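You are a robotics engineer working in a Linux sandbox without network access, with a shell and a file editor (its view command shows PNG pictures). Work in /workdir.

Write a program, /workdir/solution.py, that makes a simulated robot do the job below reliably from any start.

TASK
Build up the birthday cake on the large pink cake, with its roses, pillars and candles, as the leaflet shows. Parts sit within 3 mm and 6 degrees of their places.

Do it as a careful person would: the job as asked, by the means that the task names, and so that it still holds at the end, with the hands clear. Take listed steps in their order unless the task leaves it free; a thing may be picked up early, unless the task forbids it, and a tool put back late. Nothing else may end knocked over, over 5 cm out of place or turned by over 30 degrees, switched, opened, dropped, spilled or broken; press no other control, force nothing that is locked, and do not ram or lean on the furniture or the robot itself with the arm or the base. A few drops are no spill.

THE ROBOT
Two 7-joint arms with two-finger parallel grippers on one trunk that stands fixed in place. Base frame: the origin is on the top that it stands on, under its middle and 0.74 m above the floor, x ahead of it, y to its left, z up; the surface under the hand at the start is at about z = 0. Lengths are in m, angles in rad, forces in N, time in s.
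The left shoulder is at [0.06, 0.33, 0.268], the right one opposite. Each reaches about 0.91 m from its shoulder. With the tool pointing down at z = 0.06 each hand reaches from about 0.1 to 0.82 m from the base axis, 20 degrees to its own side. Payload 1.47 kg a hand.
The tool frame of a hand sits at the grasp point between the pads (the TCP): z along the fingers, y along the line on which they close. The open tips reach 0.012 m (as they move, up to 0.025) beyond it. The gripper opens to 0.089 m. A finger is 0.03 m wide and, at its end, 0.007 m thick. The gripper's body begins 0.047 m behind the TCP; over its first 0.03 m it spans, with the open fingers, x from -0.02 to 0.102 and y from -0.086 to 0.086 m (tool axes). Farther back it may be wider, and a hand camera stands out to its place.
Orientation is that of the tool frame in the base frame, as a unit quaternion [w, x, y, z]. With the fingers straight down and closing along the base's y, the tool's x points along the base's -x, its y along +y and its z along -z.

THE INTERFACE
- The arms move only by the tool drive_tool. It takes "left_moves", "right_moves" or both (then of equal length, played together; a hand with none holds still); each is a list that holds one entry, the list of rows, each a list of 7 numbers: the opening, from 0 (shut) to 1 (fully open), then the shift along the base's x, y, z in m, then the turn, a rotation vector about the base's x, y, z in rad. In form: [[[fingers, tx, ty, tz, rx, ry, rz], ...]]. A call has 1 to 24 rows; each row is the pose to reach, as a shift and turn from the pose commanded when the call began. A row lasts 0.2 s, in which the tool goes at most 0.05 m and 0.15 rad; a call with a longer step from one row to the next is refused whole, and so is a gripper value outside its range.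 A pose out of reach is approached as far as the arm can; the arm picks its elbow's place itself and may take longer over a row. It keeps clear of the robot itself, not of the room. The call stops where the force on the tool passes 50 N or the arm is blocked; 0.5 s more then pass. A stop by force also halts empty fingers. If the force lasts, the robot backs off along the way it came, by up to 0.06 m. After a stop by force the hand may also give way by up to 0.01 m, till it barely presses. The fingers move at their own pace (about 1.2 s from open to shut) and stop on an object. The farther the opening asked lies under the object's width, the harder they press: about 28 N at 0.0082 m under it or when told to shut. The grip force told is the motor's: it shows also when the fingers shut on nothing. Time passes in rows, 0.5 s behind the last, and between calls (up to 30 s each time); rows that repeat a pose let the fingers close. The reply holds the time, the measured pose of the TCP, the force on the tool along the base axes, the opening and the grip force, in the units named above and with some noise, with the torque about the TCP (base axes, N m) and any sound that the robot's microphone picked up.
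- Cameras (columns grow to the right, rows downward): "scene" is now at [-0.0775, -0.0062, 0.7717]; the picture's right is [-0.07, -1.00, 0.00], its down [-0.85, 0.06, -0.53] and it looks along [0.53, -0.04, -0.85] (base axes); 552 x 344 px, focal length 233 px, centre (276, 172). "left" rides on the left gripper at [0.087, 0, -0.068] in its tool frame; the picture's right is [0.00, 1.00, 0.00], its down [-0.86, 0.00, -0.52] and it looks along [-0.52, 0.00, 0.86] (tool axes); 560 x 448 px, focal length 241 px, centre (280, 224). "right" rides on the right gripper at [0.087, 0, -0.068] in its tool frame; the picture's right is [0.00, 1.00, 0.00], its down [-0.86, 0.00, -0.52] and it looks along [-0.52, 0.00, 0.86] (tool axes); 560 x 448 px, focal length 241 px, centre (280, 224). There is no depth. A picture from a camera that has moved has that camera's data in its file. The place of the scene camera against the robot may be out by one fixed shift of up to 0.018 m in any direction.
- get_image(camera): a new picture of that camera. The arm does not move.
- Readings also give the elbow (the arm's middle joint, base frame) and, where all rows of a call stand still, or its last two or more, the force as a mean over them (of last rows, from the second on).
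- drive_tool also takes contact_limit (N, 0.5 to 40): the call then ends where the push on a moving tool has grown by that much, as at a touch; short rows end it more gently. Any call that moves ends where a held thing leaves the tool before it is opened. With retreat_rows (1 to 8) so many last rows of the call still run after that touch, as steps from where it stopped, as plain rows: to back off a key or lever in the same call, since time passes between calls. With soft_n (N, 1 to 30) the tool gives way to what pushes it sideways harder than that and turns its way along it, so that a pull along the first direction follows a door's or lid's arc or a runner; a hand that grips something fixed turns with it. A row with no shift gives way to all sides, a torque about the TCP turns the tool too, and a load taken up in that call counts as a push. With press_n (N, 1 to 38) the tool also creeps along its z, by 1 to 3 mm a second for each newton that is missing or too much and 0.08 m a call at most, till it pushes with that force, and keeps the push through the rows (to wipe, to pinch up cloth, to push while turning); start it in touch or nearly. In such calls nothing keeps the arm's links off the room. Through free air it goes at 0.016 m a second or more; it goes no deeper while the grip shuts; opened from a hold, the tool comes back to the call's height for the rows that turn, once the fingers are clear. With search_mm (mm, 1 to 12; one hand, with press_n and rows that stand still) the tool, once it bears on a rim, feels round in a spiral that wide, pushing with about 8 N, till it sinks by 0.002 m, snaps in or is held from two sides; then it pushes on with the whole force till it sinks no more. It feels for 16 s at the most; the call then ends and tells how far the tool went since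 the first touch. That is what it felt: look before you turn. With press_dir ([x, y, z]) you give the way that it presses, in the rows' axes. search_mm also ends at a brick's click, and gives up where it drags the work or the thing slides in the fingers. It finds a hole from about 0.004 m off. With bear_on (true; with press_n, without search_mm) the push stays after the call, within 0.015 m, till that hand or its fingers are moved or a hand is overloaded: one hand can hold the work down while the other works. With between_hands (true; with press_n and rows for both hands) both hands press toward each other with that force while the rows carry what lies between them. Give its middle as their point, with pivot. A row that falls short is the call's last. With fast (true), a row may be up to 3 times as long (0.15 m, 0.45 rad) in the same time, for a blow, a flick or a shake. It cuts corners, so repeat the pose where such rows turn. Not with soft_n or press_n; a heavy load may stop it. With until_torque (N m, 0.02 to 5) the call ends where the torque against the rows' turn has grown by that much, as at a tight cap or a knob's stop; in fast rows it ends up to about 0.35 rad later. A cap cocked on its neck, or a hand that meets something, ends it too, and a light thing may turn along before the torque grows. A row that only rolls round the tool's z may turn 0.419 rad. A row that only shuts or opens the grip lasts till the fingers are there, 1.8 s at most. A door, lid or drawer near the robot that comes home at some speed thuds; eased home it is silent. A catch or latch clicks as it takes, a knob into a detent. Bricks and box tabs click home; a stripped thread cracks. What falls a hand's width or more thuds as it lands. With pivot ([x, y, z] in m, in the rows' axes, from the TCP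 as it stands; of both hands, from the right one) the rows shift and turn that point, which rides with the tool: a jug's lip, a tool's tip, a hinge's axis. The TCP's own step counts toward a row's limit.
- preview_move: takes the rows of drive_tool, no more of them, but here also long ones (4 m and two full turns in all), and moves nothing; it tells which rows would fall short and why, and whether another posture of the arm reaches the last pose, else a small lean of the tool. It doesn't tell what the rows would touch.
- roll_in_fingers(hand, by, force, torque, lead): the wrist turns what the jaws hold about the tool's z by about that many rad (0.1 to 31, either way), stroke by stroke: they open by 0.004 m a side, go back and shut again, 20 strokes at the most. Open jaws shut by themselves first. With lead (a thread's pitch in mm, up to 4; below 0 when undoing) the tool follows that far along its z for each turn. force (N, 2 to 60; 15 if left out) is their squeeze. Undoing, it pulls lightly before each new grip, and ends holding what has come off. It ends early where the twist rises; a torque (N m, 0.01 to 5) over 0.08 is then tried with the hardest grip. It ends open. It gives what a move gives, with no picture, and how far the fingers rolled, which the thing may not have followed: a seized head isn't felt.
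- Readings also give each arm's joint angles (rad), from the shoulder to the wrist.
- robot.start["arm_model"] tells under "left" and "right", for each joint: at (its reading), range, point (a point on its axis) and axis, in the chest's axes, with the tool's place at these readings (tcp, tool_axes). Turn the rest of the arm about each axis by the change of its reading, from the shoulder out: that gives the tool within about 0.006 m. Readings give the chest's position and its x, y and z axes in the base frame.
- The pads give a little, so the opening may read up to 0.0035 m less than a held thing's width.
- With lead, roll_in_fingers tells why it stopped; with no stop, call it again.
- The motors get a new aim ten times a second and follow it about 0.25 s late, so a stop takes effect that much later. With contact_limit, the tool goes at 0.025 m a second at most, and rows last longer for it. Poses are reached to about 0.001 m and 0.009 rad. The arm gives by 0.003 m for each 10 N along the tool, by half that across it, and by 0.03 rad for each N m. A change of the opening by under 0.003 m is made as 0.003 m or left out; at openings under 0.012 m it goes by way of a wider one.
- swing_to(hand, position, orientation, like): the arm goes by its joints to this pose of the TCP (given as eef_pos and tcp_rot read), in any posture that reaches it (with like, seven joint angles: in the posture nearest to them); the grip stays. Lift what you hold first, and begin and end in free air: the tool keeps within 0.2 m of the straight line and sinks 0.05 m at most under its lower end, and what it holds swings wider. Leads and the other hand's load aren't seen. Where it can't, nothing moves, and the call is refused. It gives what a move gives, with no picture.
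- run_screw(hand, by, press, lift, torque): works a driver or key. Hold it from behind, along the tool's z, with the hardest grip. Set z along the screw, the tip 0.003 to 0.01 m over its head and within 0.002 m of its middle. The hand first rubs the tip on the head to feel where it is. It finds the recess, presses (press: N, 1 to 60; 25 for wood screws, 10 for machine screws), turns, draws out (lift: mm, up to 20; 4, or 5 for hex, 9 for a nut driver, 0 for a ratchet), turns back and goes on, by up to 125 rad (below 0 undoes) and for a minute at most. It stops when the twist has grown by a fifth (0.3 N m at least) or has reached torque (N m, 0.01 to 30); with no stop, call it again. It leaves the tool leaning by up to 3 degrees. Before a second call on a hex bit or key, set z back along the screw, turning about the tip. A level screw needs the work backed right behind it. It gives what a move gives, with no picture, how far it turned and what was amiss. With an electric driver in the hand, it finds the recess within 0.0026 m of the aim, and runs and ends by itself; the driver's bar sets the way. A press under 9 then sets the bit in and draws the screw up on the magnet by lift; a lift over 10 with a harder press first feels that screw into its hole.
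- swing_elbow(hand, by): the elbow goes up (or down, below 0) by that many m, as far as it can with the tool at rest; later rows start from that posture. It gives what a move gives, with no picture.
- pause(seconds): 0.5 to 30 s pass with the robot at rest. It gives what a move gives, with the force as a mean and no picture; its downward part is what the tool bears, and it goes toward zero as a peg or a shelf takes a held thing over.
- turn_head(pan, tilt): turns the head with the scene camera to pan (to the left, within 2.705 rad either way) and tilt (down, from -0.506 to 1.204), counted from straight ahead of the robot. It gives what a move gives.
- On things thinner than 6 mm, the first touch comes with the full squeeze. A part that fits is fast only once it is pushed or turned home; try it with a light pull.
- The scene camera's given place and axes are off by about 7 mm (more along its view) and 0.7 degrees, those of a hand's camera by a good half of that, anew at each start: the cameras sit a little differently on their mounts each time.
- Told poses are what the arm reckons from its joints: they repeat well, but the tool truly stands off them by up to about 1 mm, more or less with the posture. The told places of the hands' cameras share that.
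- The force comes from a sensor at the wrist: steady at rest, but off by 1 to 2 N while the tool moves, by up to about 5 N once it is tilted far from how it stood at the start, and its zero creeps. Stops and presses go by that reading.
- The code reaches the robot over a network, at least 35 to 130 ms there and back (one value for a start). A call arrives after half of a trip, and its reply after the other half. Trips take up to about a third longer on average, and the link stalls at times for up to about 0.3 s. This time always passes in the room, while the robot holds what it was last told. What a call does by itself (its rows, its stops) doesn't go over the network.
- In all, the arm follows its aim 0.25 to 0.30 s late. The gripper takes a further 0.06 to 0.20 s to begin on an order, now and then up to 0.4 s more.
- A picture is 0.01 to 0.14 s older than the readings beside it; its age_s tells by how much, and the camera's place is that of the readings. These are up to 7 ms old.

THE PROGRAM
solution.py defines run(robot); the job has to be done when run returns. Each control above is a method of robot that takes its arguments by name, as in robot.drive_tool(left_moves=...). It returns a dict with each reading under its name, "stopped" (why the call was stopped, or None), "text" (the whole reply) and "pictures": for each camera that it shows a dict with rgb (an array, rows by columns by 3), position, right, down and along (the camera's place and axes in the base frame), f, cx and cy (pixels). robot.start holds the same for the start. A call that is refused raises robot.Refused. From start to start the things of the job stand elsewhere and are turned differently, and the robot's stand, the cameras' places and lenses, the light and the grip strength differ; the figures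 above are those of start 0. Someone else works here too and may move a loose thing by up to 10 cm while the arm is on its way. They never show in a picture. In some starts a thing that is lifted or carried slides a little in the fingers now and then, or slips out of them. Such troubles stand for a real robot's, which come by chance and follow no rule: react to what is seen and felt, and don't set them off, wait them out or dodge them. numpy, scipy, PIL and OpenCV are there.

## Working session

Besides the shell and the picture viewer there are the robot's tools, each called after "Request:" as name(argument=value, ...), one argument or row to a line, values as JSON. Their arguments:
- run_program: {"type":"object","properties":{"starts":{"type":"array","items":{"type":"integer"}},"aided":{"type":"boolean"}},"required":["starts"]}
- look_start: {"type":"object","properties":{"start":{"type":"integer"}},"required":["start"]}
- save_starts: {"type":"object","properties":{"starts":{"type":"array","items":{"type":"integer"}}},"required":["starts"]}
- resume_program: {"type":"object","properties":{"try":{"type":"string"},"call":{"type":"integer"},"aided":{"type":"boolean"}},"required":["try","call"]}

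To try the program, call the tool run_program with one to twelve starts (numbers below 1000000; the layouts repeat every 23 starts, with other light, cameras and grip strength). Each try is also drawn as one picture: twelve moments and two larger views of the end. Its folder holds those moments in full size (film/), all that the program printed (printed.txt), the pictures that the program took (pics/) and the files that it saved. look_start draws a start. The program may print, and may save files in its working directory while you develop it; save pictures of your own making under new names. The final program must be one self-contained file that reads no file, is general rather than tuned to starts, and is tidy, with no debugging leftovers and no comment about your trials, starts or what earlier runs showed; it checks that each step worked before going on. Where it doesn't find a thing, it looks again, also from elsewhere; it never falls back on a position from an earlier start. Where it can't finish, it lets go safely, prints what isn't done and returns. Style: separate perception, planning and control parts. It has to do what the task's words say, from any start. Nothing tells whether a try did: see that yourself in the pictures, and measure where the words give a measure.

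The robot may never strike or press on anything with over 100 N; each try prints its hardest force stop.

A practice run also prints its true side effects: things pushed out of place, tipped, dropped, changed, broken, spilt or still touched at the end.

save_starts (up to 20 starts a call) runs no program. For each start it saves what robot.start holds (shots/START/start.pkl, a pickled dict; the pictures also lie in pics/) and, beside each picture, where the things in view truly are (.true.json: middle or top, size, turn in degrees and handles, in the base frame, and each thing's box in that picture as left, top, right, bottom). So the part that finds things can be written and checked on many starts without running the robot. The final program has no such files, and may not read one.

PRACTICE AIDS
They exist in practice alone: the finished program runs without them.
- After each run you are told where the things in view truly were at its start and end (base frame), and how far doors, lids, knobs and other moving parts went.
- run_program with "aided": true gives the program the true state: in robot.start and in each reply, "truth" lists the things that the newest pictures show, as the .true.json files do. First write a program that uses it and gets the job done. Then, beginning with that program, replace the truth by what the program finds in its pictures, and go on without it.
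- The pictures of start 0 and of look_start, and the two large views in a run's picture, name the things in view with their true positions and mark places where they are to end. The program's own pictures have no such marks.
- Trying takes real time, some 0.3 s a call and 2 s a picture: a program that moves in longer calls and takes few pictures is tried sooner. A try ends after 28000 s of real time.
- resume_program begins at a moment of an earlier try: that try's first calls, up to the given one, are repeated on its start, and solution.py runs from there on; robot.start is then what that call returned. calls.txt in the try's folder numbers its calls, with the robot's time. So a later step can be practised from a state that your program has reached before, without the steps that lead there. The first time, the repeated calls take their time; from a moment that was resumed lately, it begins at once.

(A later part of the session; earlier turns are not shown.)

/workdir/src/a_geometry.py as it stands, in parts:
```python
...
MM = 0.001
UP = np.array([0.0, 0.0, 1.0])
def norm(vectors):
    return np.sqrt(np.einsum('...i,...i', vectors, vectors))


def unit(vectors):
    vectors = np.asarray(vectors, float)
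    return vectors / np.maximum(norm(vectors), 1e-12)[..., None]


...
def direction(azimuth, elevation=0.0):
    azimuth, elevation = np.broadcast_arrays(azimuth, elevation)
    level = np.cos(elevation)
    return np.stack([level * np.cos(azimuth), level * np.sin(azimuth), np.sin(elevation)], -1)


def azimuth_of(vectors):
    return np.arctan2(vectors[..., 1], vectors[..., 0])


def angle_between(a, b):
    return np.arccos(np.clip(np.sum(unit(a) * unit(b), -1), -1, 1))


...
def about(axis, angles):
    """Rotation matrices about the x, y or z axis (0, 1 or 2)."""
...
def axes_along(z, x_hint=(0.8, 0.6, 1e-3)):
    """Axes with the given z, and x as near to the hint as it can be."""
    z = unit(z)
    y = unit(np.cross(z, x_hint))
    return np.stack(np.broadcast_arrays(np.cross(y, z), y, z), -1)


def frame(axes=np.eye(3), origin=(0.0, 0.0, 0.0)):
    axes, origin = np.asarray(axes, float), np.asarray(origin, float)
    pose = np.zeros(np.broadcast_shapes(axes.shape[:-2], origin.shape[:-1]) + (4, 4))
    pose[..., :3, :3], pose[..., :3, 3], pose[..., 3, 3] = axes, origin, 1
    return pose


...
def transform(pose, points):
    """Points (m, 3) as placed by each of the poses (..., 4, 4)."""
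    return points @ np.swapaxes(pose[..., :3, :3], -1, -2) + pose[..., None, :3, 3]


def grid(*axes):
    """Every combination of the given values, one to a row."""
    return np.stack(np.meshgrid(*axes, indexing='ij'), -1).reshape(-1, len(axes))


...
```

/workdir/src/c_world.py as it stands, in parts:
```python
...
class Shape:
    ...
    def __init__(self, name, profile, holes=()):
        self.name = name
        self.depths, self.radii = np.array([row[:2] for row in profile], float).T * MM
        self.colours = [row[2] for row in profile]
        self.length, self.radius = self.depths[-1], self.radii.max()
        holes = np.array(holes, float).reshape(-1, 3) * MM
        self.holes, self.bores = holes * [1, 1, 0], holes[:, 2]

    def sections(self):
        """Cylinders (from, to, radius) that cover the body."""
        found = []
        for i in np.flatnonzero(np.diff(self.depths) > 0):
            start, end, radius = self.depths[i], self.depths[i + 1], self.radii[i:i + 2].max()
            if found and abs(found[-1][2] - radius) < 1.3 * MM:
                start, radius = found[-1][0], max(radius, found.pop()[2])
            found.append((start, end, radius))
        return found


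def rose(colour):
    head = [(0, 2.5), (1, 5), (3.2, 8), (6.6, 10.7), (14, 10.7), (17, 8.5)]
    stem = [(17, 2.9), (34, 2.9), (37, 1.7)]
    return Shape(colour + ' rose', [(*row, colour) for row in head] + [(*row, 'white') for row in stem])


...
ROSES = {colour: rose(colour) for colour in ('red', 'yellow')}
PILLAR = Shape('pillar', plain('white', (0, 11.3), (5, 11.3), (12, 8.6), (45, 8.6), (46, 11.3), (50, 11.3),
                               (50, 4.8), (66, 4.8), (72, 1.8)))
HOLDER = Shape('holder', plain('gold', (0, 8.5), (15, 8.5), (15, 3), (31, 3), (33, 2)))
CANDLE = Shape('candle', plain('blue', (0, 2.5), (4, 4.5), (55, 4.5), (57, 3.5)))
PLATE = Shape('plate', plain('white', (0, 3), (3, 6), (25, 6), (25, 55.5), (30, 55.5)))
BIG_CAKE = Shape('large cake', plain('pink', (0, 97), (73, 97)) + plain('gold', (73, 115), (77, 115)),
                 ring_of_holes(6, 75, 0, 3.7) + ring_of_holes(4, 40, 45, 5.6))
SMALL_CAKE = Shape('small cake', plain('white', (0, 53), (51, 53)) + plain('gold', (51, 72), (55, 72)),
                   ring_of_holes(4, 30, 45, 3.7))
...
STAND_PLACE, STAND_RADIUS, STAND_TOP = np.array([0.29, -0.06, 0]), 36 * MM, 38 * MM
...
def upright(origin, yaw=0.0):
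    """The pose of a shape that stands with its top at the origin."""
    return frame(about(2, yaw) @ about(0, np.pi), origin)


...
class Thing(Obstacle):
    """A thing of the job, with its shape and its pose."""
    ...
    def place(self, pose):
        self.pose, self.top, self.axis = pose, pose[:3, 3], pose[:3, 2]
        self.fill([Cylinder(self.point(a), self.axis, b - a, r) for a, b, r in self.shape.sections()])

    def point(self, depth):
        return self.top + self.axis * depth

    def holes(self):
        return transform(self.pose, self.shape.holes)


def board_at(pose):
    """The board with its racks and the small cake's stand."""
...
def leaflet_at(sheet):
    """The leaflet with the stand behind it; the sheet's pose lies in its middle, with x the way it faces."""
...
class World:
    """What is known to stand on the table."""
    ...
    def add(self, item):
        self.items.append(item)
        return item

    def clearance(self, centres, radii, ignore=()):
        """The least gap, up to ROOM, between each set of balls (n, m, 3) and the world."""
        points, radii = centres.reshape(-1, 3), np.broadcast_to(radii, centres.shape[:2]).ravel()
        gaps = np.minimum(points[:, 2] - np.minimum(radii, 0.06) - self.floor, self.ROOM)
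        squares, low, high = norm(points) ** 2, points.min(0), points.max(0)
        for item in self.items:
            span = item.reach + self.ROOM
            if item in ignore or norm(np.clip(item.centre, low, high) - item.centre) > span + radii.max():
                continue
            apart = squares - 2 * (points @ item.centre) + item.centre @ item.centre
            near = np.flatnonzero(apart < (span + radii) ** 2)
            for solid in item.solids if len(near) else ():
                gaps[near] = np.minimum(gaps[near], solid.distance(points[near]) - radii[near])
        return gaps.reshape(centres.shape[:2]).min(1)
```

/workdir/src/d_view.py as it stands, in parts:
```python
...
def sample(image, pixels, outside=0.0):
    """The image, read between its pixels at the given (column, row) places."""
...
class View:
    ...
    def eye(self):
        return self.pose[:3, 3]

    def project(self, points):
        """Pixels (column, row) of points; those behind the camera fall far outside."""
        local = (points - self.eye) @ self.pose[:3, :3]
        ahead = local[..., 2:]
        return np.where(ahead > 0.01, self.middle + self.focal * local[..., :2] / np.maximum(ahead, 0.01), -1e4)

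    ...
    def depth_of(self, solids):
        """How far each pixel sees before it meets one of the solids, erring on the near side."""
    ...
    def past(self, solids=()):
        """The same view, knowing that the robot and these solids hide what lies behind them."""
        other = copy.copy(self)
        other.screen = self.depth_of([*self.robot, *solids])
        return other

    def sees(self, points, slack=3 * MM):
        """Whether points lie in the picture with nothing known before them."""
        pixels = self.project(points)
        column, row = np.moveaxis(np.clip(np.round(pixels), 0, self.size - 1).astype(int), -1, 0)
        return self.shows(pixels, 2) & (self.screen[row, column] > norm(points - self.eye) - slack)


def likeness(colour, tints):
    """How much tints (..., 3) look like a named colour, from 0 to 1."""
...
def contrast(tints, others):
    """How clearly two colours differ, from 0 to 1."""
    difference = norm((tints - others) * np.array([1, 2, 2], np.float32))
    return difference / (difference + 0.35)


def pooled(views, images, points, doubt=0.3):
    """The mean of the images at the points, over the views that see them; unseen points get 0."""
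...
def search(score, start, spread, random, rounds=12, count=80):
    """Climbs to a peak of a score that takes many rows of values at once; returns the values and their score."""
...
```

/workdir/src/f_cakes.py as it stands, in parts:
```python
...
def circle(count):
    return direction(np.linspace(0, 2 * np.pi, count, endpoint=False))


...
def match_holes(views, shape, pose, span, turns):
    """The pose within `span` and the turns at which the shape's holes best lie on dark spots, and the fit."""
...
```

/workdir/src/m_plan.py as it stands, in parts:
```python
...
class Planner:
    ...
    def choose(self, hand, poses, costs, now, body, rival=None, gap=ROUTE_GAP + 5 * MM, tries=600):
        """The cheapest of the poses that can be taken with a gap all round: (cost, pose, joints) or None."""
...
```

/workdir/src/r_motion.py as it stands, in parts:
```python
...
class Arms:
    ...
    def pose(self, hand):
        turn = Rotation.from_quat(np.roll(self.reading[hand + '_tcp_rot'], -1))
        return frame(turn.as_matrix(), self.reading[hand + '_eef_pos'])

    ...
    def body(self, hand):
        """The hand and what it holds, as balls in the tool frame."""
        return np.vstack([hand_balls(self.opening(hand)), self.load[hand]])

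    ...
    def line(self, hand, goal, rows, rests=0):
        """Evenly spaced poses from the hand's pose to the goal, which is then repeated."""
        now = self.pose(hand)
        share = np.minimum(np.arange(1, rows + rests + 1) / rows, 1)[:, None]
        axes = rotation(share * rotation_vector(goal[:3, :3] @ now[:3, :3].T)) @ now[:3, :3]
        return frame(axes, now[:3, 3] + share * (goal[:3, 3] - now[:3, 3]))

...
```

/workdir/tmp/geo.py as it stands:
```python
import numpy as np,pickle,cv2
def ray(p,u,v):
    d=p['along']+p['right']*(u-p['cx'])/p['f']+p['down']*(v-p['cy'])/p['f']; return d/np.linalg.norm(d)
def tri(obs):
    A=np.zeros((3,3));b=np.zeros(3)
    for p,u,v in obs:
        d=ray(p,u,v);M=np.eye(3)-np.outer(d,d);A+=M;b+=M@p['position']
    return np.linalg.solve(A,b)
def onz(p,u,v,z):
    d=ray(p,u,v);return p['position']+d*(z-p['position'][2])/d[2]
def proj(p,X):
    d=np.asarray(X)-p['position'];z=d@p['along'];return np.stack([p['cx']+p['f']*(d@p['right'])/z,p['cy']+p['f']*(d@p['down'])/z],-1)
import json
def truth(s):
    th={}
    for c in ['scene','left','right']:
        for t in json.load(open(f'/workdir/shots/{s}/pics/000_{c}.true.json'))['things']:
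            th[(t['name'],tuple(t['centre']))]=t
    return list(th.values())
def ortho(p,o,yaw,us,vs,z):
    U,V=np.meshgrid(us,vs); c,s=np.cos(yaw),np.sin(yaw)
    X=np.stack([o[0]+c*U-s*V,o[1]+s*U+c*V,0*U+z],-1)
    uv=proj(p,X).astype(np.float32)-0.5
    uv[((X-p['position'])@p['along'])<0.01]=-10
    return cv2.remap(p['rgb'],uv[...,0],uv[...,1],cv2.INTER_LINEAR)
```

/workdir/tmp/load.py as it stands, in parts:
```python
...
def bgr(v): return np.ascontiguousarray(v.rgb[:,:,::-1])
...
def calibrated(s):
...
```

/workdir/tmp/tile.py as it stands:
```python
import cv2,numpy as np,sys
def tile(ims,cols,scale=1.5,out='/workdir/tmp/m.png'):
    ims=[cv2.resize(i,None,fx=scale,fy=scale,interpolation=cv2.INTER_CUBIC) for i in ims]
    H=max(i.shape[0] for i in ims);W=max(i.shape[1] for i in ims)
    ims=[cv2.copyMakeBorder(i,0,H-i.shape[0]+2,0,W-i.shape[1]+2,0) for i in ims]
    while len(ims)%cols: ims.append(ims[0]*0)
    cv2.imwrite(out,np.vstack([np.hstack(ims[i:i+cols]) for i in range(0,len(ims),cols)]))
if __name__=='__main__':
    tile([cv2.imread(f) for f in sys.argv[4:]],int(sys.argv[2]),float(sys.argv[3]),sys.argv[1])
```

View /workdir/tmp/m.png

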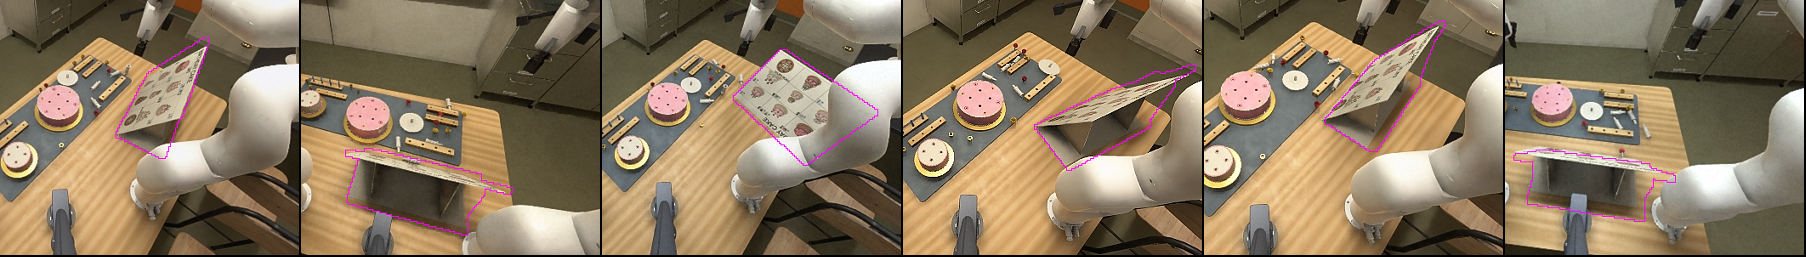

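```bash
cd /workdir; python3 - <<'E'
exec(open('/workdir/tmp/load.py').read())
for s in (19,11):
    d=calibrated(s); print([{k:v for k,v in x.items() if k!='box'} for x in d['truth'] if 'leaflet' in x['name'] or (s==19 and 'red' in x['name'])])
E
cat > src/g_parts.py <<'E'
# ======================================================================================
# Perception: the loose parts
# ======================================================================================

class Outline:
    """Points on a shape's silhouette and on its face, for each angle between its axis and the eye.

    They are given in the shape's frame, turned so that the eye lies toward +x.
    """

    STEP, EDGE_POINTS, FACE_POINTS = np.radians(5), 48, 16

    def __init__(self, shape):
        self.palette = sorted(set(shape.colours))
        corners = np.vstack([[0, 0], np.c_[shape.depths, shape.radii], [shape.length, 0]])
        along = np.r_[0, np.cumsum(norm(np.diff(corners, axis=0)))]
        self.grain = along[-1] / 170
        marks = np.arange(0, along[-1], self.grain)
        depths, radii = (np.interp(marks, along, column) for column in corners.T)
        rings = radii[:, None, None] * circle(96) + depths[:, None, None] * UP
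        rows = np.clip(np.searchsorted(along, marks) - 2, 0, len(shape.colours) - 1)
        colours = np.repeat([self.palette.index(shape.colours[row]) for row in rows], rings.shape[1])
        tables = [self.trace(rings, colours, tilt) for tilt in np.arange(0, np.pi + 0.01, self.STEP)]
        self.points, self.normals, self.colours = (np.array(table) for table in zip(*tables))

    def trace(self, rings, colours, tilt):
        axes, points = about(1, tilt), rings.reshape(-1, 3)
        flat = (rings @ axes)[..., :2] / self.grain * 2
        flat += 4 - flat.min((0, 1))
        front = np.full((flat.max((0, 1))[::-1] + 5).astype(int), -1, np.int32)
        for i in np.arange(len(rings) - 1)[::1 if tilt < np.pi / 2 else -1]:
            hull = cv2.convexHull(np.round(flat[i:i + 2].reshape(-1, 2)).astype(np.int32))
            cv2.fillConvexPoly(front, hull, int(i))
        mask = (front >= 0).astype(np.uint8)
        rim = max(cv2.findContours(mask, cv2.RETR_EXTERNAL, cv2.CHAIN_APPROX_NONE)[0], key=len)[:, 0]
        picks = np.linspace(0, len(rim), self.EDGE_POINTS, endpoint=False).astype(int)
        tangents = unit(rim[(picks + 4) % len(rim)] - rim[picks - 4])
        inside = np.argwhere(cv2.erode(mask, np.ones((5, 5))))[:, ::-1]
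        spots = np.vstack([rim[picks], inside[np.linspace(0, len(inside) - 1, self.FACE_POINTS + 2).astype(int)[1:-1]]])
        ring = front[spots[:, 1], spots[:, 0]]
        nearest = ring * rings.shape[1] + norm(flat[ring] - spots[:, None]).argmin(1)
        places = np.c_[(spots - flat[0, 0]) * self.grain / 2, points[nearest] @ axes[:, 2]] @ axes.T
        normals = np.c_[-tangents[:, 1], tangents[:, 0], np.zeros(len(picks))] @ axes.T
        return places, normals, colours[nearest]

    def evidence(self, view, tops, axes, spread):
        """For each pose: the mean support (-1 to 1) that its points get from the view, and the share seen."""
        toward = view.eye - tops
        sides = np.round(angle_between(toward, axes) / self.STEP).astype(int)
        turned = np.swapaxes(axes_along(axes, toward), 1, 2)
        points = tops[:, None] + self.points[sides] @ turned
        outward = self.normals[sides] @ turned * (spread * norm(toward) / view.focal)[:, None, None]
        edge, face = np.split(points, [self.EDGE_POINTS], 1)
        inner, outer = np.split(sample(view.tints, view.project(np.hstack([edge - outward, face, edge + outward]))),
                                [points.shape[1]], 1)
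        own = np.choose(self.colours[sides], [likeness(colour, inner) for colour in self.palette])
        edges = contrast(inner[:, :self.EDGE_POINTS], outer) * (1.1 + 0.9 * own[:, :self.EDGE_POINTS]) - 0.55
        seen = view.sees(points)
        return (np.hstack([edges, own[:, self.EDGE_POINTS:] - 0.4]) * seen).mean(1), seen.mean(1)


outline_of = functools.cache(Outline)


def sphere(count):
    """Directions spread evenly all round."""
    steps = np.arange(count) + 0.5
    return direction(steps * np.pi * (3 - 5 ** 0.5), np.arcsin(1 - 2 * steps / count))


def support(shape, views, tops, axes, spread=1.0):
    """How well the views bear out each pose of the shape: about 0.5 for a true one, 0 or less for none."""
    found = np.array([outline_of(shape).evidence(view, tops, axes, spread) for view in views])
    return found[:, 0].sum(0), found[:, 1].sum(0)


def refine(shape, views, pose, shift, turn, random, stiffness=0.0, spread=1.0, rounds=12):
    """The best pose near the given one, and its fit (about 0.5 for a true part, 0 or less for none).

    `shift` and `turn` tell how far off the pose may be, and `stiffness` how much it is to be trusted.
    """
    pivot, scale = np.average(shape.depths, weights=shape.radii ** 2), np.array([shift] * 3 + [turn] * 2)
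    middle = pose[:3, 3] + pose[:3, 2] * pivot

    def unpack(values):
        axes = unit(pose[:3, 2] + values[..., 3:] @ pose[:3, :2].T)
        return middle + values[..., :3] - axes * pivot, axes

    def score(values):
        return support(shape, views, *unpack(values), spread)[0] - stiffness * np.log1p(norm(values / scale) ** 2)

    top, axis = unpack(search(score, np.zeros(5), scale, random, rounds)[0])
    total, seen = support(shape, views, top[None], axis[None], spread)
    return frame(axes_along(axis, pose[:3, 0]), top), total[0] / (seen[0] + 0.25 * len(views) ** 0.5)


def fit_part(shape, views, spot, random):
    """The pose of a part that shows at the spot, whichever way it points, and its fit."""
    views = sorted((view for view in views if view.sees(spot, 15 * MM)), key=lambda view: norm(view.eye - spot))[:8]
    if len(views) < 2:
        return frame(origin=spot), 0.0
    axes = sphere(260)
    if shape is PLATE:
        axes = axes[axes[:, 2] < -0.8]
    middle = np.average(shape.depths, weights=shape.radii ** 2)
    depths = middle + np.array([-0.25, 0, 0.25]) * shape.length if shape.length > 0.05 else np.array([middle])
    tops, axes = (spot - axes * depths[:, None, None]).reshape(-1, 3), np.tile(axes, (len(depths), 1))
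    scores, found = support(shape, views, tops, axes, 2.0)[0], []
    while len(found) < 4 and np.isfinite(scores.max()):
        best = scores.argmax()
        scores[angle_between(axes, axes[best]) < 0.9] = -np.inf
        found.append(refine(shape, views, frame(axes_along(axes[best]), tops[best]), 3 * MM, 0.2, random, 0, 1.4, 6))
    return refine(shape, views, max(found, key=lambda entry: entry[1])[0], 1.5 * MM, 0.12, random)


def coloured_spots(views, colour, cells, size, count):
    """The cells (x, y, z, 3) at which most views show a blob of the colour, best first."""
    votes = pooled(views, [likeness(colour, view.tints) for view in views], cells, 1.0)
    step = norm(cells[1, 0, 0] - cells[0, 0, 0])
    votes = ndimage.gaussian_filter(votes, size / step / 2, mode='constant')
    peaks = np.argwhere((votes == ndimage.maximum_filter(votes, 1 + 2 * int(size / step + 0.5))) & (votes > 0.12))
    peaks = peaks[np.argsort(-votes[tuple(peaks.T)])[:count]]
    return cells[tuple(peaks.T)], votes[tuple(peaks.T)]


E
python3 - <<'E'
exec(open('/workdir/tmp/load.py').read())
ims=[]
for sh in (ROSES['red'],PILLAR,HOLDER,PLATE):
    t=time.time(); o=Outline(sh); print(time.time()-t)
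    for i in (0,4,12,18,26,34):
        im=np.zeros((300,300,3),np.uint8); ax=about(1,i*o.STEP); k=130/max(sh.radius,sh.length*.55)
        P=((o.points[i]-[0,0,sh.length/2])@ax)[:,:2]*k+150; N=(o.normals[i]@ax)[:,:2]
        for j,p in enumerate(P):
            c=[(0,0,255),(255,255,255)][o.colours[i,j]]; cv2.circle(im,tuple(p.astype(int)),3,c,-1)
            if j<48: cv2.line(im,tuple(p.astype(int)),tuple((p+N[j]*12).astype(int)),(0,255,0))
        ims.append(im)
tile(ims,6,0.6)
E
```

```text
[{'name': 'red sugar rose', 'centre': [0.286, -0.171, 0.011], 'size': [0.023, 0.022, 0.037], 'yaw': 93.0, 'tilt': 90, 'foot_top_z': [-0.003, 0.025]}, {'name': 'red sugar rose', 'centre': [0.656, 0.156, 0.019], 'size': [0.023, 0.022, 0.037], 'yaw': -120.0, 'tilt': 0, 'foot_top_z': [0.0, 0.037]}, {'name': 'red sugar rose', 'centre': [0.403, 0.002, 0.029], 'size': [0.023, 0.022, 0.037], 'yaw': 113.0, 'tilt': 0, 'foot_top_z': [0.01, 0.047]}, {'name': 'cake leaflet', 'centre': [0.178, -0.012, 0.133], 'size': [0.42, 0.193, 0.265], 'yaw': 87.0, 'tilt': 0, 'foot_top_z': [0.0, 0.265]}]
[{'name': 'cake leaflet', 'centre': [0.201, -0.045, 0.133], 'size': [0.42, 0.193, 0.265], 'yaw': 90.0, 'tilt': 0, 'foot_top_z': [0.0, 0.265]}]
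0.1663227081298828
0.15438079833984375
0.15559077262878418
0.20305085182189941
```

View /workdir/tmp/m.png

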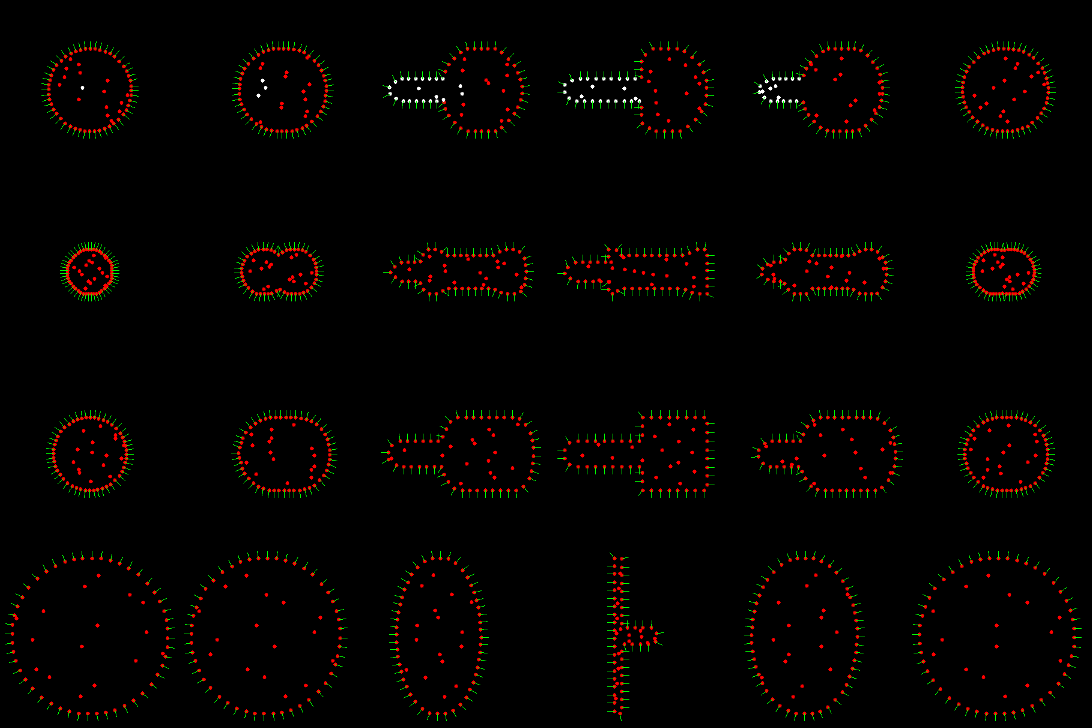

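```bash
cd /workdir; cat >> src/g_parts.py <<'E'
def find_parts(shape, views, cells, world, count, random):
    """Up to `count` parts of a shape that the world does not hold yet, as (fit, thing), best first."""
    colour, size = shape.colours[0], min(shape.radius, 25 * MM)
    views = [view.past(world.solids()) for view in views]
    alike = [solid for thing in world.things() for solid in thing.solids_of(LOOK_ALIKE.get(colour, colour))]
    blinded = [view.blind_to(alike) for view in views]
    found = []
    for spot in coloured_spots(blinded, colour, cells, size, 2 * count + 3):
        pose, fit = fit_part(shape, views, spot, random)
        found.append((fit, Thing(shape, pose)))
    return sorted(found, key=lambda entry: -entry[0])


E
python3 - <<'E'
p='/workdir/src/g_parts.py'; s=open(p).read()
s=s.replace("    return cells[tuple(peaks.T)], votes[tuple(peaks.T)]","    return cells[tuple(peaks.T)]")
s=s.replace("class Outline:","LOOK_ALIKE = {'yellow': 'gold'}\n\n\nclass Outline:")
open(p,'w').write(s)
p='/workdir/src/d_view.py'; s=open(p).read()
s=s.replace('''    def sees(self''','''    def blind_to(self, solids):
        """The same view, with nothing seen in front of these solids either."""
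        other = copy.copy(self)
        other.screen = np.where(self.depth_of(solids) < self.screen + 5 * MM, 0, self.screen) if solids else self.screen
        return other

    def sees(self''').replace("self.depth_of(solids) < self.screen + 5 * MM","self.depth_of(solids) < np.minimum(self.screen + 5 * MM, 5)")
open(p,'w').write(s)
p='/workdir/src/c_world.py'; s=open(p).read()
s=s.replace('''        """Cylinders (from, to, radius) that cover the body."""''','''        """Cylinders (from, to, radius, colour) that cover the body."""''').replace("found.append((start, end, radius))","found.append((start, end, radius, self.colours[i]))")
s=s.replace("for a, b, r in self.shape.sections()])","for a, b, r, _ in self.shape.sections()])")
s=s.replace('''    def holes(self):''','''    def solids_of(self, colour):
        return [solid for solid, section in zip(self.solids, self.shape.sections()) if section[3] == colour]

    def holes(self):''')
s=s.replace('''    def clearance(self, centres''','''    def things(self):
        return [item for item in self.items if isinstance(item, Thing)]

    def solids(self, ignore=()):
        return [solid for item in self.items if item not in ignore for solid in item.solids]

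    def clearance(self, centres''')
open(p,'w').write(s)
p='/workdir/tmp/load.py'; s=open(p).read()
s+='''
def laid(s):
    d=calibrated(s); board,lf,casts=pickle.load(open(f'/workdir/tmp/lay{s}.pkl','rb'))
    for v in d['hand']: v.tints=v.tints-casts[v.hand].astype(np.float32)
    w=World(); w.floor=0; w.add(board_at(board)); w.add(leaflet_at(lf)); w.add(Thing(BIG_CAKE,d['cake']))
    c=transform(board,STAND_PLACE[None])[0]*[1,1,0]+UP*0.093
    sp,fit=match_holes([v.past() for v in d['hand']],SMALL_CAKE,upright(c),0.02,np.radians(np.arange(0,90,1.0)))
    w.add(Thing(SMALL_CAKE,sp)); d.update(world=w,board=board,leaflet=lf,small=sp,smallfit=fit); return d
KEY={'red rose':'red sugar','yellow rose':'yellow sugar','pillar':'pillar','holder':'holder','candle':'twist','plate':'separator'}
def centre(t): return t.point((0.039 if t.shape is PLATE else t.shape.length)/2)
def match(t,T):
    c=centre(t); T=[x for x in T if KEY[t.name] in x['name']]
    if not T: return None,np.ones(3),0
    x=min(T,key=lambda x:norm(c-x['centre'])); return x,c-x['centre'],np.degrees(angle_between(t.axis,-UP))-x['tilt']
def draw(im,v,t,col=(255,0,255),k=1,o=(0,0)):
    ol=outline_of(t.shape); tw=v.eye-t.top; i=int(round(angle_between(tw,t.axis)/ol.STEP))
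    for p in v.project(t.top+ol.points[i,:48]@axes_along(t.axis,tw).T): cv2.circle(im,tuple(np.round(((p-o+.5)*k-.5)*16).astype(int)),12,col,-1,cv2.LINE_AA,4)
def crop(v,t,half=None,out=150,extra=()):
    p=v.project(t.point(t.shape.length/2)); half=half or int(max(t.shape.length*.75,t.shape.radius*1.3)*v.focal/norm(v.eye-t.top)); o=np.round(p).astype(int)-half; k=out/(2*half)
    M=np.array([[k,0,-o[0]*k+(k-1)/2],[0,k,-o[1]*k+(k-1)/2]],float); im=cv2.warpAffine(bgr(v),M,(out,out),flags=cv2.INTER_CUBIC)
    draw(im,v,t,k=k,o=o)
    for e in extra: draw(im,v,e,(0,255,0),k,o)
    return im
'''
open(p,'w').write(s)
E
cat > tmp/t10.py <<'E'
exec(open('/workdir/tmp/load.py').read())
for s in map(int,sys.argv[1:]):
    d=laid(s); w=d['world']; V=d['hand']; rnd=np.random.default_rng(0)
    U,W,Z=np.arange(-.56,.56,.005),np.arange(-.3,.3,.005),np.arange(.005,.07,.005)
    cells=transform(frame(about(2,azimuth_of(d['board'][:3,0])),d['board'][:3,3]*[1,1,0]),grid(U,W,Z)).reshape(len(U),len(W),len(Z),3)
    print('start',s,'small',round(d['smallfit'],2))
    for sh,n in ((PLATE,1),(ROSES['red'],3),(ROSES['yellow'],3),(CANDLE,4),(PILLAR,4),(HOLDER,4)):
        t0=time.time(); F=find_parts(sh,V,cells,w,n,rnd); out=[]; k=0
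        for f,t in F:
            x,e,a=match(t,d['truth']); dup=any(norm(centre(t)-centre(o))<0.012 for o in w.things() if o.shape is sh)
            if dup: continue
            out.append(f'{f:.2f}'+(f'[{norm(e)*1000:.1f} {a:.0f}]' if norm(e)<.02 else '?'))
            if k<n: w.add(t); k+=1
        print('  ',sh.name,f'{time.time()-t0:.0f}s',len([x for x in d['truth'] if KEY[sh.name] in x['name']]),' '.join(out[:n+2]))
    pickle.dump([(t.name,t.pose) for t in w.things()],open(f'tmp/parts{s}.pkl','wb'))
E
export OMP_NUM_THREADS=1 OPENBLAS_NUM_THREADS=1; (python3 tmp/t10.py 0 1 2 > tmp/o1.txt 2>&1 & python3 tmp/t10.py 7 9 19 > tmp/o2.txt 2>&1; wait); cat tmp/o1.txt tmp/o2.txt
```

```text
start 0 small 0.28
   plate 3s 1 0.65[0.6 2] 0.21? 0.07?
   red rose 3s 3 0.80[5.1 29] 0.80[3.1 18] 0.78[1.3 10]
   yellow rose 4s 3 0.76[5.5 36] 0.73[6.1 39] 0.73[4.9 33] 0.10? 0.09?
   candle 6s 3 0.38? 0.37[5.7 177] 0.36[5.0 174] 0.36[7.0 174]
   pillar 6s 4 0.54[3.0 0] 0.50[3.2 0] 0.47[3.9 1] 0.39[2.9 1] 0.39? 0.30?
   holder 5s 3 0.62? 0.61? 0.61? 0.55[15.2 141] 0.48[16.9 157] 0.44?
start 1 small 0.32
   plate 3s 1 0.66[2.1 2] 0.13? 0.06?
   red rose 3s 3 0.77[2.3 19] 0.74[15.6 -143] 0.73[7.9 47]
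   yellow rose 4s 3 0.77[6.6 36] 0.76[1.9 14] 0.75[4.6 22] 0.13? 0.11?
   candle 6s 3 0.41[4.5 172] 0.40? 0.38[3.9 173] 0.32[6.4 177] 0.20?
   pillar 6s 4 0.58[4.9 2] 0.55[3.3 1] 0.44[2.7 1] 0.37? 0.36? 0.33?
   holder 5s 3 0.62? 0.61? 0.60? 0.46? 0.44[16.8 154] 0.41[19.8 163]
start 2 small 0.18
   plate 3s 1 0.67[0.7 2] 0.09? 0.09?
   red rose 2s 3 0.79[4.3 35] 0.76[2.8 21] 0.75[7.5 -16]
   yellow rose 4s 3 0.73[1.4 6] 0.62[4.3 28] 0.62[4.9 38] 0.12? 0.08?
   candle 6s 2 0.40[3.3 174] 0.39[3.0 175] 0.35? 0.35? 0.09?
   pillar 6s 4 0.59[3.3 -2] 0.55[2.6 -0] 0.55[3.4 -2] 0.45[2.4 0] 0.42? 0.31?
   holder 5s 2 0.50? 0.50? 0.49? 0.44? 0.43? 0.40[2.7 20]
start 7 small 0.31
   plate 3s 1 0.65[1.3 2] 0.20? 0.13?
   red rose 3s 3 0.81[2.6 14] 0.79[2.8 19] 0.79[4.9 31]
   yellow rose 4s 3 0.72[4.0 27] 0.70[4.8 29] 0.67[4.7 28] 0.09? 0.08?
   candle 6s 3 0.40[4.3 174] 0.39? 0.34[6.2 171] 0.33[4.1 175]
   pillar 6s 4 0.54[2.5 0] 0.52[2.9 -2] 0.52[3.1 -1] 0.38[1.6 0] 0.26? 0.24?
   holder 5s 3 0.63[2.0 -4] 0.60? 0.59? 0.52? 0.49? 0.43[2.0 2]
start 9 small 0.31
   plate 3s 1 0.69[2.3 1] 0.21? 0.16?
   red rose 2s 3 0.78[3.8 26] 0.77[7.2 39] 0.77[5.7 37]
   yellow rose 4s 3 0.78[5.2 34] 0.75[1.5 11] 0.72[2.6 15] 0.14? 0.06?
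   candle 6s 3 0.43? 0.41[2.8 175] 0.41[2.1 174] 0.37[3.3 177]
   pillar 6s 4 0.57[3.6 1] 0.57[8.3 3] 0.55[3.8 0] 0.54[6.1 -0] 0.46[13.2 -1] 0.29?
   holder 5s 3 0.65? 0.61? 0.56? 0.55[14.7 146] 0.44? 0.44?
start 19 small 0.22
   plate 2s 1 0.51[2.2 3] 0.12? 0.09?
   red rose 2s 3 0.77[3.4 20] 0.76[4.2 22] 0.58[8.7 -50]
   yellow rose 4s 3 0.71[4.6 18] 0.65[5.0 28] 0.64[4.8 31] 0.16? 0.14?
   candle 5s 2 0.56[1.3 177] 0.50? 0.47[1.4 174] 0.46? 0.19? 0.19?
   pillar 6s 4 0.35[3.7 0] 0.34[2.4 -0] 0.27[1.8 2] 0.25[1.9 1] 0.22? 0.21?
   holder 5s 2 0.57[0.9 6] 0.55? 0.54? 0.52? 0.52? 0.50?
```

```bash
cd /workdir; cat > tmp/t11.py <<'E'
exec(open('/workdir/tmp/load.py').read())
SH={s.name:s for s in (PLATE,*ROSES.values(),CANDLE,PILLAR,HOLDER,BIG_CAKE,SMALL_CAKE)}
s=int(sys.argv[1]); d=laid(s); P=[Thing(SH[n],p) for n,p in pickle.load(open(f'tmp/parts{s}.pkl','rb'))][2:]
V=[v.past(d['world'].solids()) for v in d['hand']]; ims=[]
for i in map(int,sys.argv[2:]):
    t=P[i]; c=centre(t); W=sorted([v for v in V if v.sees(c,.015)],key=lambda v:norm(v.eye-c))[:8]
    row=[crop(v,t,out=190) for v in W]; ims+=row+[row[0]*0]*(8-len(row))
tile(ims,8,1)
E
python3 tmp/t11.py 0 1 4 7 11 13 15 16
```

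```text
(no output)
```

View /workdir/tmp/m.png

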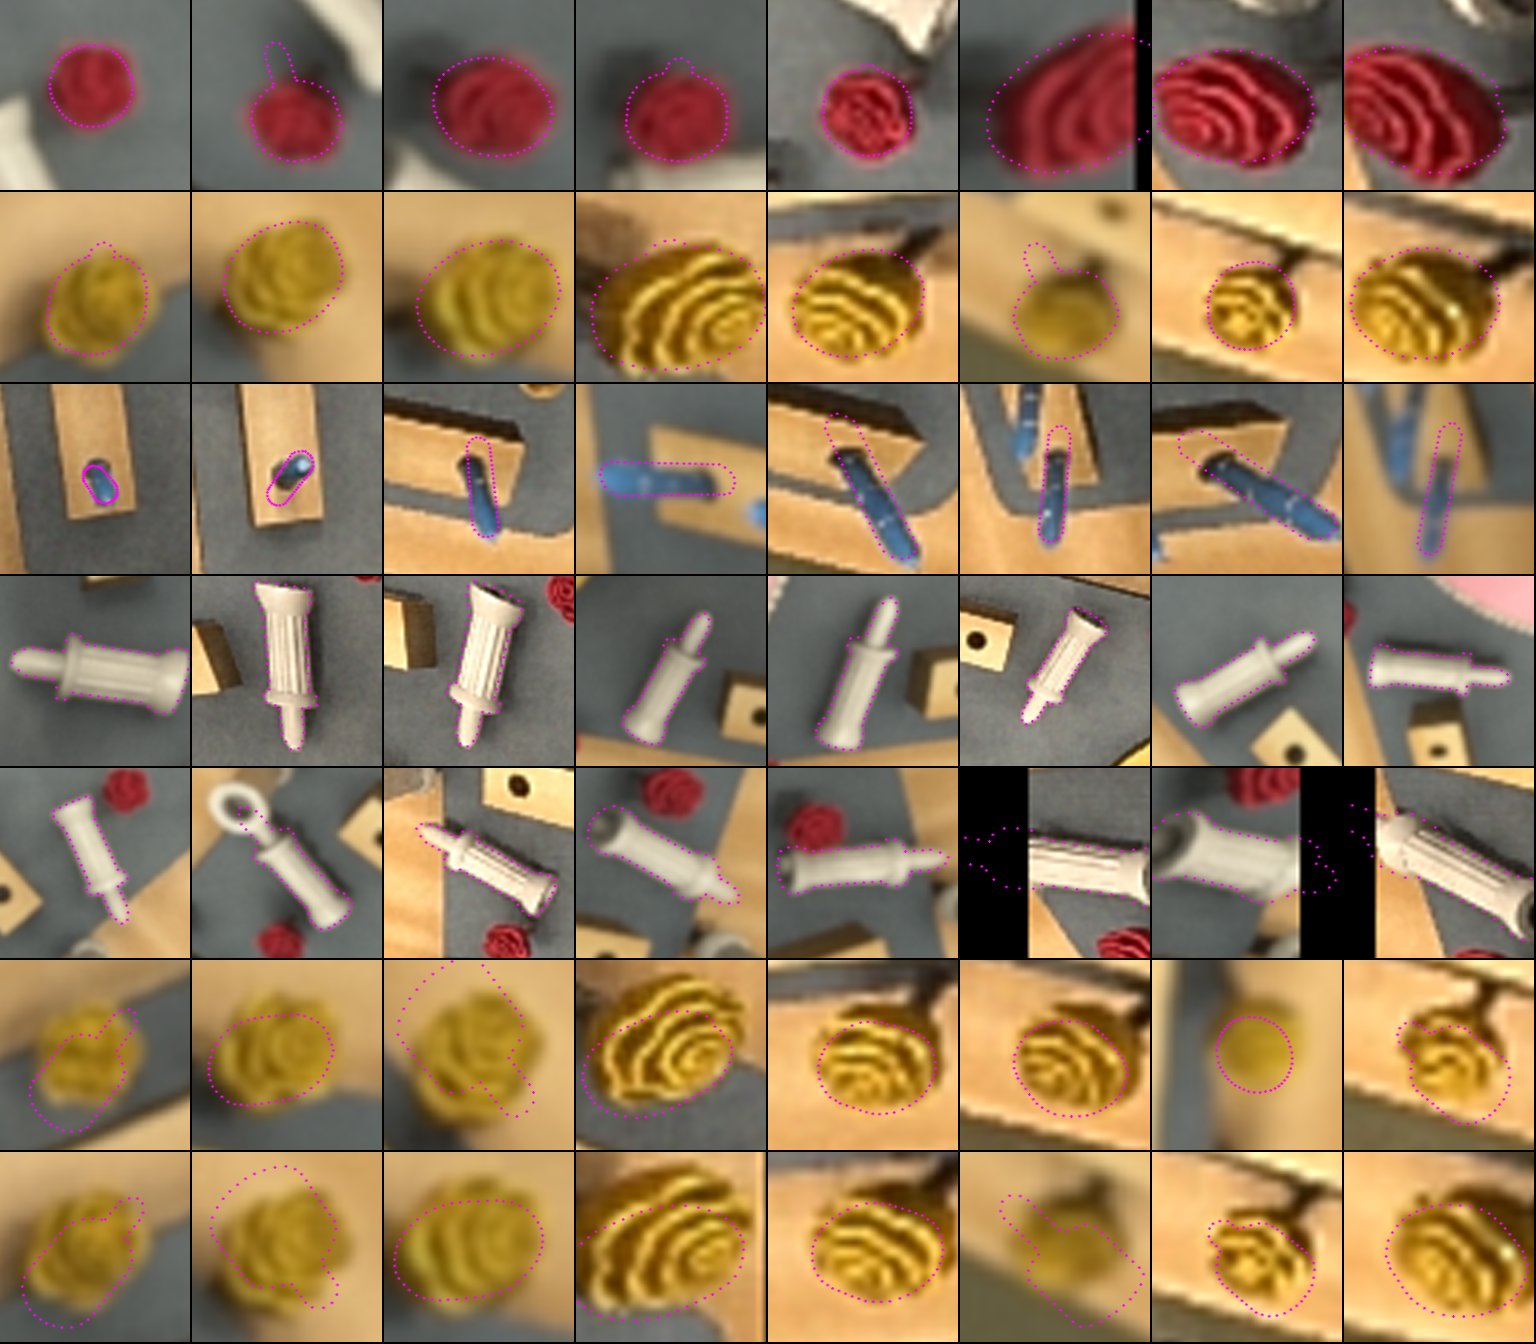

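```bash
cd /workdir; python3 - <<'E'
p='/workdir/src/c_world.py'; s=open(p).read()
s=s.replace("[(*row, 'white') for row in stem]","[(*row, 'any') for row in stem]")
open(p,'w').write(s)
p='/workdir/src/d_view.py'; s=open(p).read()
s=s.replace("        'wood':","        'any': lambda: np.full_like(light, 0.7),\n        'wood':")
open(p,'w').write(s)
p='/workdir/src/g_parts.py'; s=open(p).read()
s=s.replace("self.points, self.normals, self.colours = (np.array(table) for table in zip(*tables))","""self.points, self.normals, self.colours, sizes = (np.array(table) for table in zip(*tables))
        self.weights = np.repeat(sizes / sizes.mean(0), [self.EDGE_POINTS, self.FACE_POINTS], 1) / self.points.shape[1]""")
s=s.replace("return places, normals, colours[nearest]","return places, normals, colours[nearest], (cv2.arcLength(rim, True), mask.sum())")
s=s.replace("""        seen = view.sees(points)
        return (np.hstack([edges, own[:, self.EDGE_POINTS:] - 0.4]) * seen).mean(1), seen.mean(1)""","""        seen = view.sees(points) * self.weights[sides]
        return (np.hstack([edges, own[:, self.EDGE_POINTS:] - 0.6]) * seen).sum(1), seen.sum(1)""")
s=s.replace("(1.1 + 0.9 * own[:, :self.EDGE_POINTS]) - 0.55","(1.1 + 0.9 * own[:, :self.EDGE_POINTS]) - 0.45")
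a=s.index("def refine("); b=s.index("def coloured_spots")
s=s[:a]+'''def refine(shape, views, pose, shift, turn, random, stiffness=0.0, spread=1.0, rounds=12):
    """The best pose near the given one, its support, and its fit (about 0.5 for a true part, 0 for none).

    `shift` and `turn` tell how far off the pose may be, and `stiffness` how much it is to be trusted.
    """
    scale = np.array([shift] * 3 + [turn] * 2)
    middle = pose[:3, 3] + pose[:3, 2] * shape.middle

    def unpack(values):
        axes = unit(pose[:3, 2] + (values * scale)[..., 3:] @ pose[:3, :2].T)
        return middle + (values * scale)[..., :3] - axes * shape.middle, axes

    def score(values):
        return support(shape, views, *unpack(values), spread)[0] - stiffness * np.log1p(norm(values) ** 2)

    top, axis = unpack(search(score, np.zeros(5), np.ones(5), random, rounds)[0])
    total, seen = support(shape, views, top[None], axis[None], spread)
    return frame(axes_along(axis, pose[:3, 0]), top), total[0], total[0] / (seen[0] + 0.25 * len(views) ** 0.5)


def fit_part(shape, views, spot, random):
    """The pose of a part that rests at the spot, and its fit. Standing straight is favoured."""
    views = sorted((view for view in views if view.sees(spot, 15 * MM)), key=lambda view: norm(view.eye - spot))[:8]
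    if len(views) < 2:
        return frame(origin=spot), 0.0
    axes = np.vstack([-UP, UP, sphere(260)])
    if shape is PLATE:
        axes = axes[axes[:, 2] < -0.8]
    depths = shape.middle + shape.length * (np.linspace(-0.3, 0.3, 5) if shape.length > 0.05 else np.zeros(1))
    tops = spot - axes * depths[:, None, None]
    scores = support(shape, views, tops.reshape(-1, 3), np.tile(axes, (len(depths), 1)), 2.0)[0].reshape(tops.shape[:2])
    poses, scores = frame(axes_along(axes), tops[scores.argmax(0), range(len(axes))]), scores.max(0)
    found = []
    while len(found) < 4 and np.isfinite(scores.max()):
        best = scores.argmax()
        scores[angle_between(axes, axes[best]) < 0.9] = -np.inf
        found.append(refine(shape, views, poses[best], 3 * MM, 0.2, random, 0, 1.4, 6))
    free = refine(shape, views, max(found, key=lambda entry: entry[1])[0], 1.5 * MM, 0.12, random)
    straight = [refine(shape, views, pose, 3 * MM, 0, random, rounds=9) for pose in poses[np.abs(axes[:, 2]) == 1]]
    favours = [1.0, 1.1, 1.03]
    pose, _, fit = max(zip([free] + straight, favours), key=lambda entry: entry[0][1] * entry[1])[0]
    return pose, fit


'''+s[b:]
s=s.replace("LOOK_ALIKE = {'yellow': 'gold'}","LOOK_ALIKE = {'yellow': 'gold', 'gold': 'yellow'}")
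s=s.replace("for solid in thing.solids_of(LOOK_ALIKE.get(colour, colour))]","for solid in thing.solids_of(colour, LOOK_ALIKE.get(colour))]")
open(p,'w').write(s)
p='/workdir/src/c_world.py'; s=open(p).read()
s=s.replace("def solids_of(self, colour):","def solids_of(self, *colours):").replace("if section[3] == colour]","if section[3] in colours]")
s=s.replace("        holes = np.array(holes, float)","""        levels = np.linspace(0, self.length, 100)
        self.middle = np.average(levels, weights=self.radius_at(levels) ** 2)
        holes = np.array(holes, float)""")
s=s.replace("    def sections(self):","""    def radius_at(self, depths):
        return np.interp(depths, self.depths, self.radii, 0, 0)

    def sections(self):""")
open(p,'w').write(s)
E
export OMP_NUM_THREADS=1 OPENBLAS_NUM_THREADS=1; (python3 tmp/t10.py 0 1 2 > tmp/o1.txt 2>&1 & python3 tmp/t10.py 7 9 19 > tmp/o2.txt 2>&1; wait); cat tmp/o1.txt tmp/o2.txt
```

```text
start 0 small 0.28
   plate 3s 1 0.64[0.9 0] 0.23? 0.17?
   red rose 3s 3 0.78[0.9 0] 0.78[0.6 0] 0.75[1.2 0]
   yellow rose 5s 3 0.76[0.5 0] 0.74[1.0 0] 0.71[1.3 0] 0.22? 0.16?
   candle 9s 3 0.38[5.7 177] 0.36[5.9 177] 0.35? 0.31[5.3 0] 0.04?
   pillar 8s 4 0.58[3.0 -0] 0.53[3.2 0] 0.50[4.0 1] 0.41[2.8 0] 0.36? 0.28?
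   holder 6s 3 0.58[0.9 0] 0.44? 0.43? 0.42? 0.42? 0.41[2.9 0]
start 1 small 0.32
   plate 3s 1 0.66[1.7 0] 0.24? 0.18?
   red rose 3s 3 0.79[1.0 0] 0.74[2.2 0] 0.73[0.8 0]
   yellow rose 5s 3 0.78[1.6 0] 0.75[1.2 0] 0.72[1.5 0] 0.23? 0.16?
   candle 8s 3 0.41? 0.40[4.3 177] 0.36[2.3 176] 0.32[4.3 177] 0.14?
   pillar 9s 4 0.60[4.6 -0] 0.59[3.2 1] 0.44[2.5 0] 0.37[1.4 0] 0.36? 0.36?
   holder 7s 3 0.47? 0.44[2.3 0] 0.44? 0.43? 0.41? 0.41?
start 2 small 0.18
   plate 3s 1 0.66[0.4 0] 0.18? 0.11?
   red rose 3s 3 0.79[0.2 0] 0.79[0.5 0] 0.67[14.4 48]
   yellow rose 5s 3 0.75[0.4 0] 0.67[0.8 0] 0.66[0.4 0] 0.26? 0.15?
   candle 8s 2 0.38? 0.38? 0.37[2.1 0] 0.34[1.1 0]
   pillar 9s 4 0.63[3.3 -2] 0.59[2.6 -0] 0.58[3.4 -2] 0.48[2.4 1] 0.39? 0.32?
   holder 7s 2 0.49? 0.48? 0.40? 0.37[2.4 0] 0.34? 0.34?
start 7 small 0.31
   plate 3s 1 0.64[1.0 0] 0.12? 0.10?
   red rose 3s 3 0.84[0.9 0] 0.81[0.7 0] 0.81[0.6 0]
   yellow rose 5s 3 0.71[0.4 0] 0.69[0.8 0] 0.69[0.4 0] 0.19? 0.16?
   candle 9s 3 0.40[3.6 176] 0.38[3.6 178] 0.35? 0.32[3.1 0]
   pillar 8s 4 0.57[2.2 0] 0.55[2.9 -2] 0.55[3.1 -1] 0.39[1.3 0] 0.21? 0.20?
   holder 6s 3 0.63[1.7 0] 0.53? 0.47[2.0 3] 0.44? 0.43? 0.43[3.4 0]
start 9 small 0.31
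   plate 3s 1 0.71[2.2 1] 0.29? 0.16?
   red rose 3s 3 0.80[2.0 0] 0.76[3.0 0] 0.76[3.3 0]
   yellow rose 5s 3 0.79[2.4 0] 0.75[0.8 0] 0.73[1.1 0] 0.20? 0.14?
   candle 8s 3 0.41[1.8 175] 0.40[2.5 175] 0.39? 0.36[2.2 176]
   pillar 8s 4 0.61[3.6 -0] 0.59[7.4 1] 0.59[3.8 0] 0.57[5.8 1] 0.40? 0.32?
   holder 7s 3 0.53[1.2 0] 0.46? 0.44? 0.42? 0.38? 0.37[2.3 0]
start 19 small 0.22
   plate 3s 1 0.50[2.0 0] 0.11? 0.07?
   red rose 3s 3 0.82[0.6 0] 0.74[1.0 0] 0.64[1.1 2]
   yellow rose 5s 3 0.68[1.2 0] 0.68[0.5 0] 0.63[11.2 67] 0.27? 0.23?
   candle 7s 2 0.53[0.3 0] 0.47? 0.46? 0.45[0.6 0] 0.18? 0.17?
   pillar 9s 4 0.38[3.7 0] 0.36[2.4 -1] 0.30[1.8 2] 0.27[2.0 1] 0.24? 0.12?
   holder 6s 2 0.58[0.6 0] 0.56? 0.46[2.4 0] 0.46? 0.46? 0.14?
```

```bash
cd /workdir; cat > tmp/t11.py <<'E'
exec(open('/workdir/tmp/load.py').read())
SH={s.name:s for s in (PLATE,*ROSES.values(),CANDLE,PILLAR,HOLDER,BIG_CAKE,SMALL_CAKE)}
ims=[]
for a in sys.argv[1:]:
  s,I=a.split(':'); s=int(s); d=laid(s); P=[Thing(SH[n],p) for n,p in pickle.load(open(f'tmp/parts{s}.pkl','rb'))][2:]
  V=[v.past(d['world'].solids()) for v in d['hand']]
  for i in map(int,I.split(',')):
    t=P[i]; c=centre(t); W=sorted([v for v in V if v.sees(c,.015)],key=lambda v:norm(v.eye-c))[:6]
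    x,e,_=match(t,d['truth']); print(a,i,t.name,c,t.axis,x['centre'],x['tilt'],e*1000)
    row=[crop(v,t,out=150,half=int(.05*v.focal/norm(v.eye-c))) for v in W]; ims+=row+[row[0]*0]*(6-len(row))
tile(ims,12,1)
E
python3 tmp/t11.py 0:16,17,18 1:15,17,18 2:3,15,16,17 19:6,12,14 9:12
```

```text
0:16,17,18 16 holder [ 0.3484 -0.0305  0.0172] [-0.4013  0.8986 -0.1774] [0.264, -0.017, 0.027] 0 [ 84.3817 -13.5327  -9.7702]
0:16,17,18 17 holder [0.2442 0.2962 0.0463] [ 0.0573 -0.2033  0.9774] [0.216, 0.329, 0.027] 0 [ 28.2419 -32.839   19.2521]
0:16,17,18 18 holder [0.3517 0.0143 0.0251] [-0.4662 -0.8463  0.2576] [0.264, -0.017, 0.027] 0 [87.6963 31.3047 -1.9275]
1:15,17,18 15 holder [0.1982 0.2673 0.0273] [-0.1516  0.1163 -0.9816] [0.285, 0.359, 0.027] 0 [-86.8326 -91.7117   0.2638]
1:15,17,18 17 holder [0.3703 0.0362 0.02  ] [ 0.323   0.8865 -0.3314] [0.315, 0.068, 0.027] 0 [ 55.2694 -31.8361  -7.049 ]
1:15,17,18 18 holder [0.3594 0.0118 0.0211] [ 0.0261  0.94   -0.3401] [0.298, 0.01, 0.027] 0 [61.4409  1.798  -5.9373]
2:3,15,16,17 3 red rose [ 0.5924 -0.1592  0.0327] [0.4798 0.8773 0.0098] [0.583, -0.167, 0.025] 43 [9.3616 7.8316 7.6751]
2:3,15,16,17 15 holder [0.6267 0.5424 0.0274] [ 0.  0. -1.] [0.653, 0.299, 0.027] 0 [-26.3092 243.4224   0.3533]
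2:3,15,16,17 16 holder [0.467  0.0457 0.0183] [-0.9361 -0.2734 -0.2211] [0.627, 0.252, 0.027] 0 [-159.9769 -206.2579   -8.6886]
2:3,15,16,17 17 holder [0.5903 0.5019 0.025 ] [ 0.  0. -1.] [0.653, 0.299, 0.027] 0 [-62.6839 202.9112  -1.9769]
19:6,12,14 6 yellow rose [ 0.5134 -0.1991  0.0359] [ 0.274   0.9536 -0.125 ] [0.513, -0.207, 0.028] 16 [0.4014 7.9432 7.8835]
19:6,12,14 12 pillar [ 0.4289 -0.154   0.0228] [ 0.8985  0.4391 -0.0015] [0.43, -0.153, 0.021] 91 [-1.1389 -0.9517  1.8401]
19:6,12,14 14 pillar [ 0.4924 -0.1578  0.0227] [ 0.1547 -0.9875  0.0303] [0.493, -0.157, 0.021] 91 [-0.6189 -0.8297  1.6626]
9:12 12 pillar [ 0.7504 -0.2055  0.0282] [-0.7996  0.6     0.0249] [0.751, -0.207, 0.021] 90 [-0.6458  1.5007  7.2196]
```

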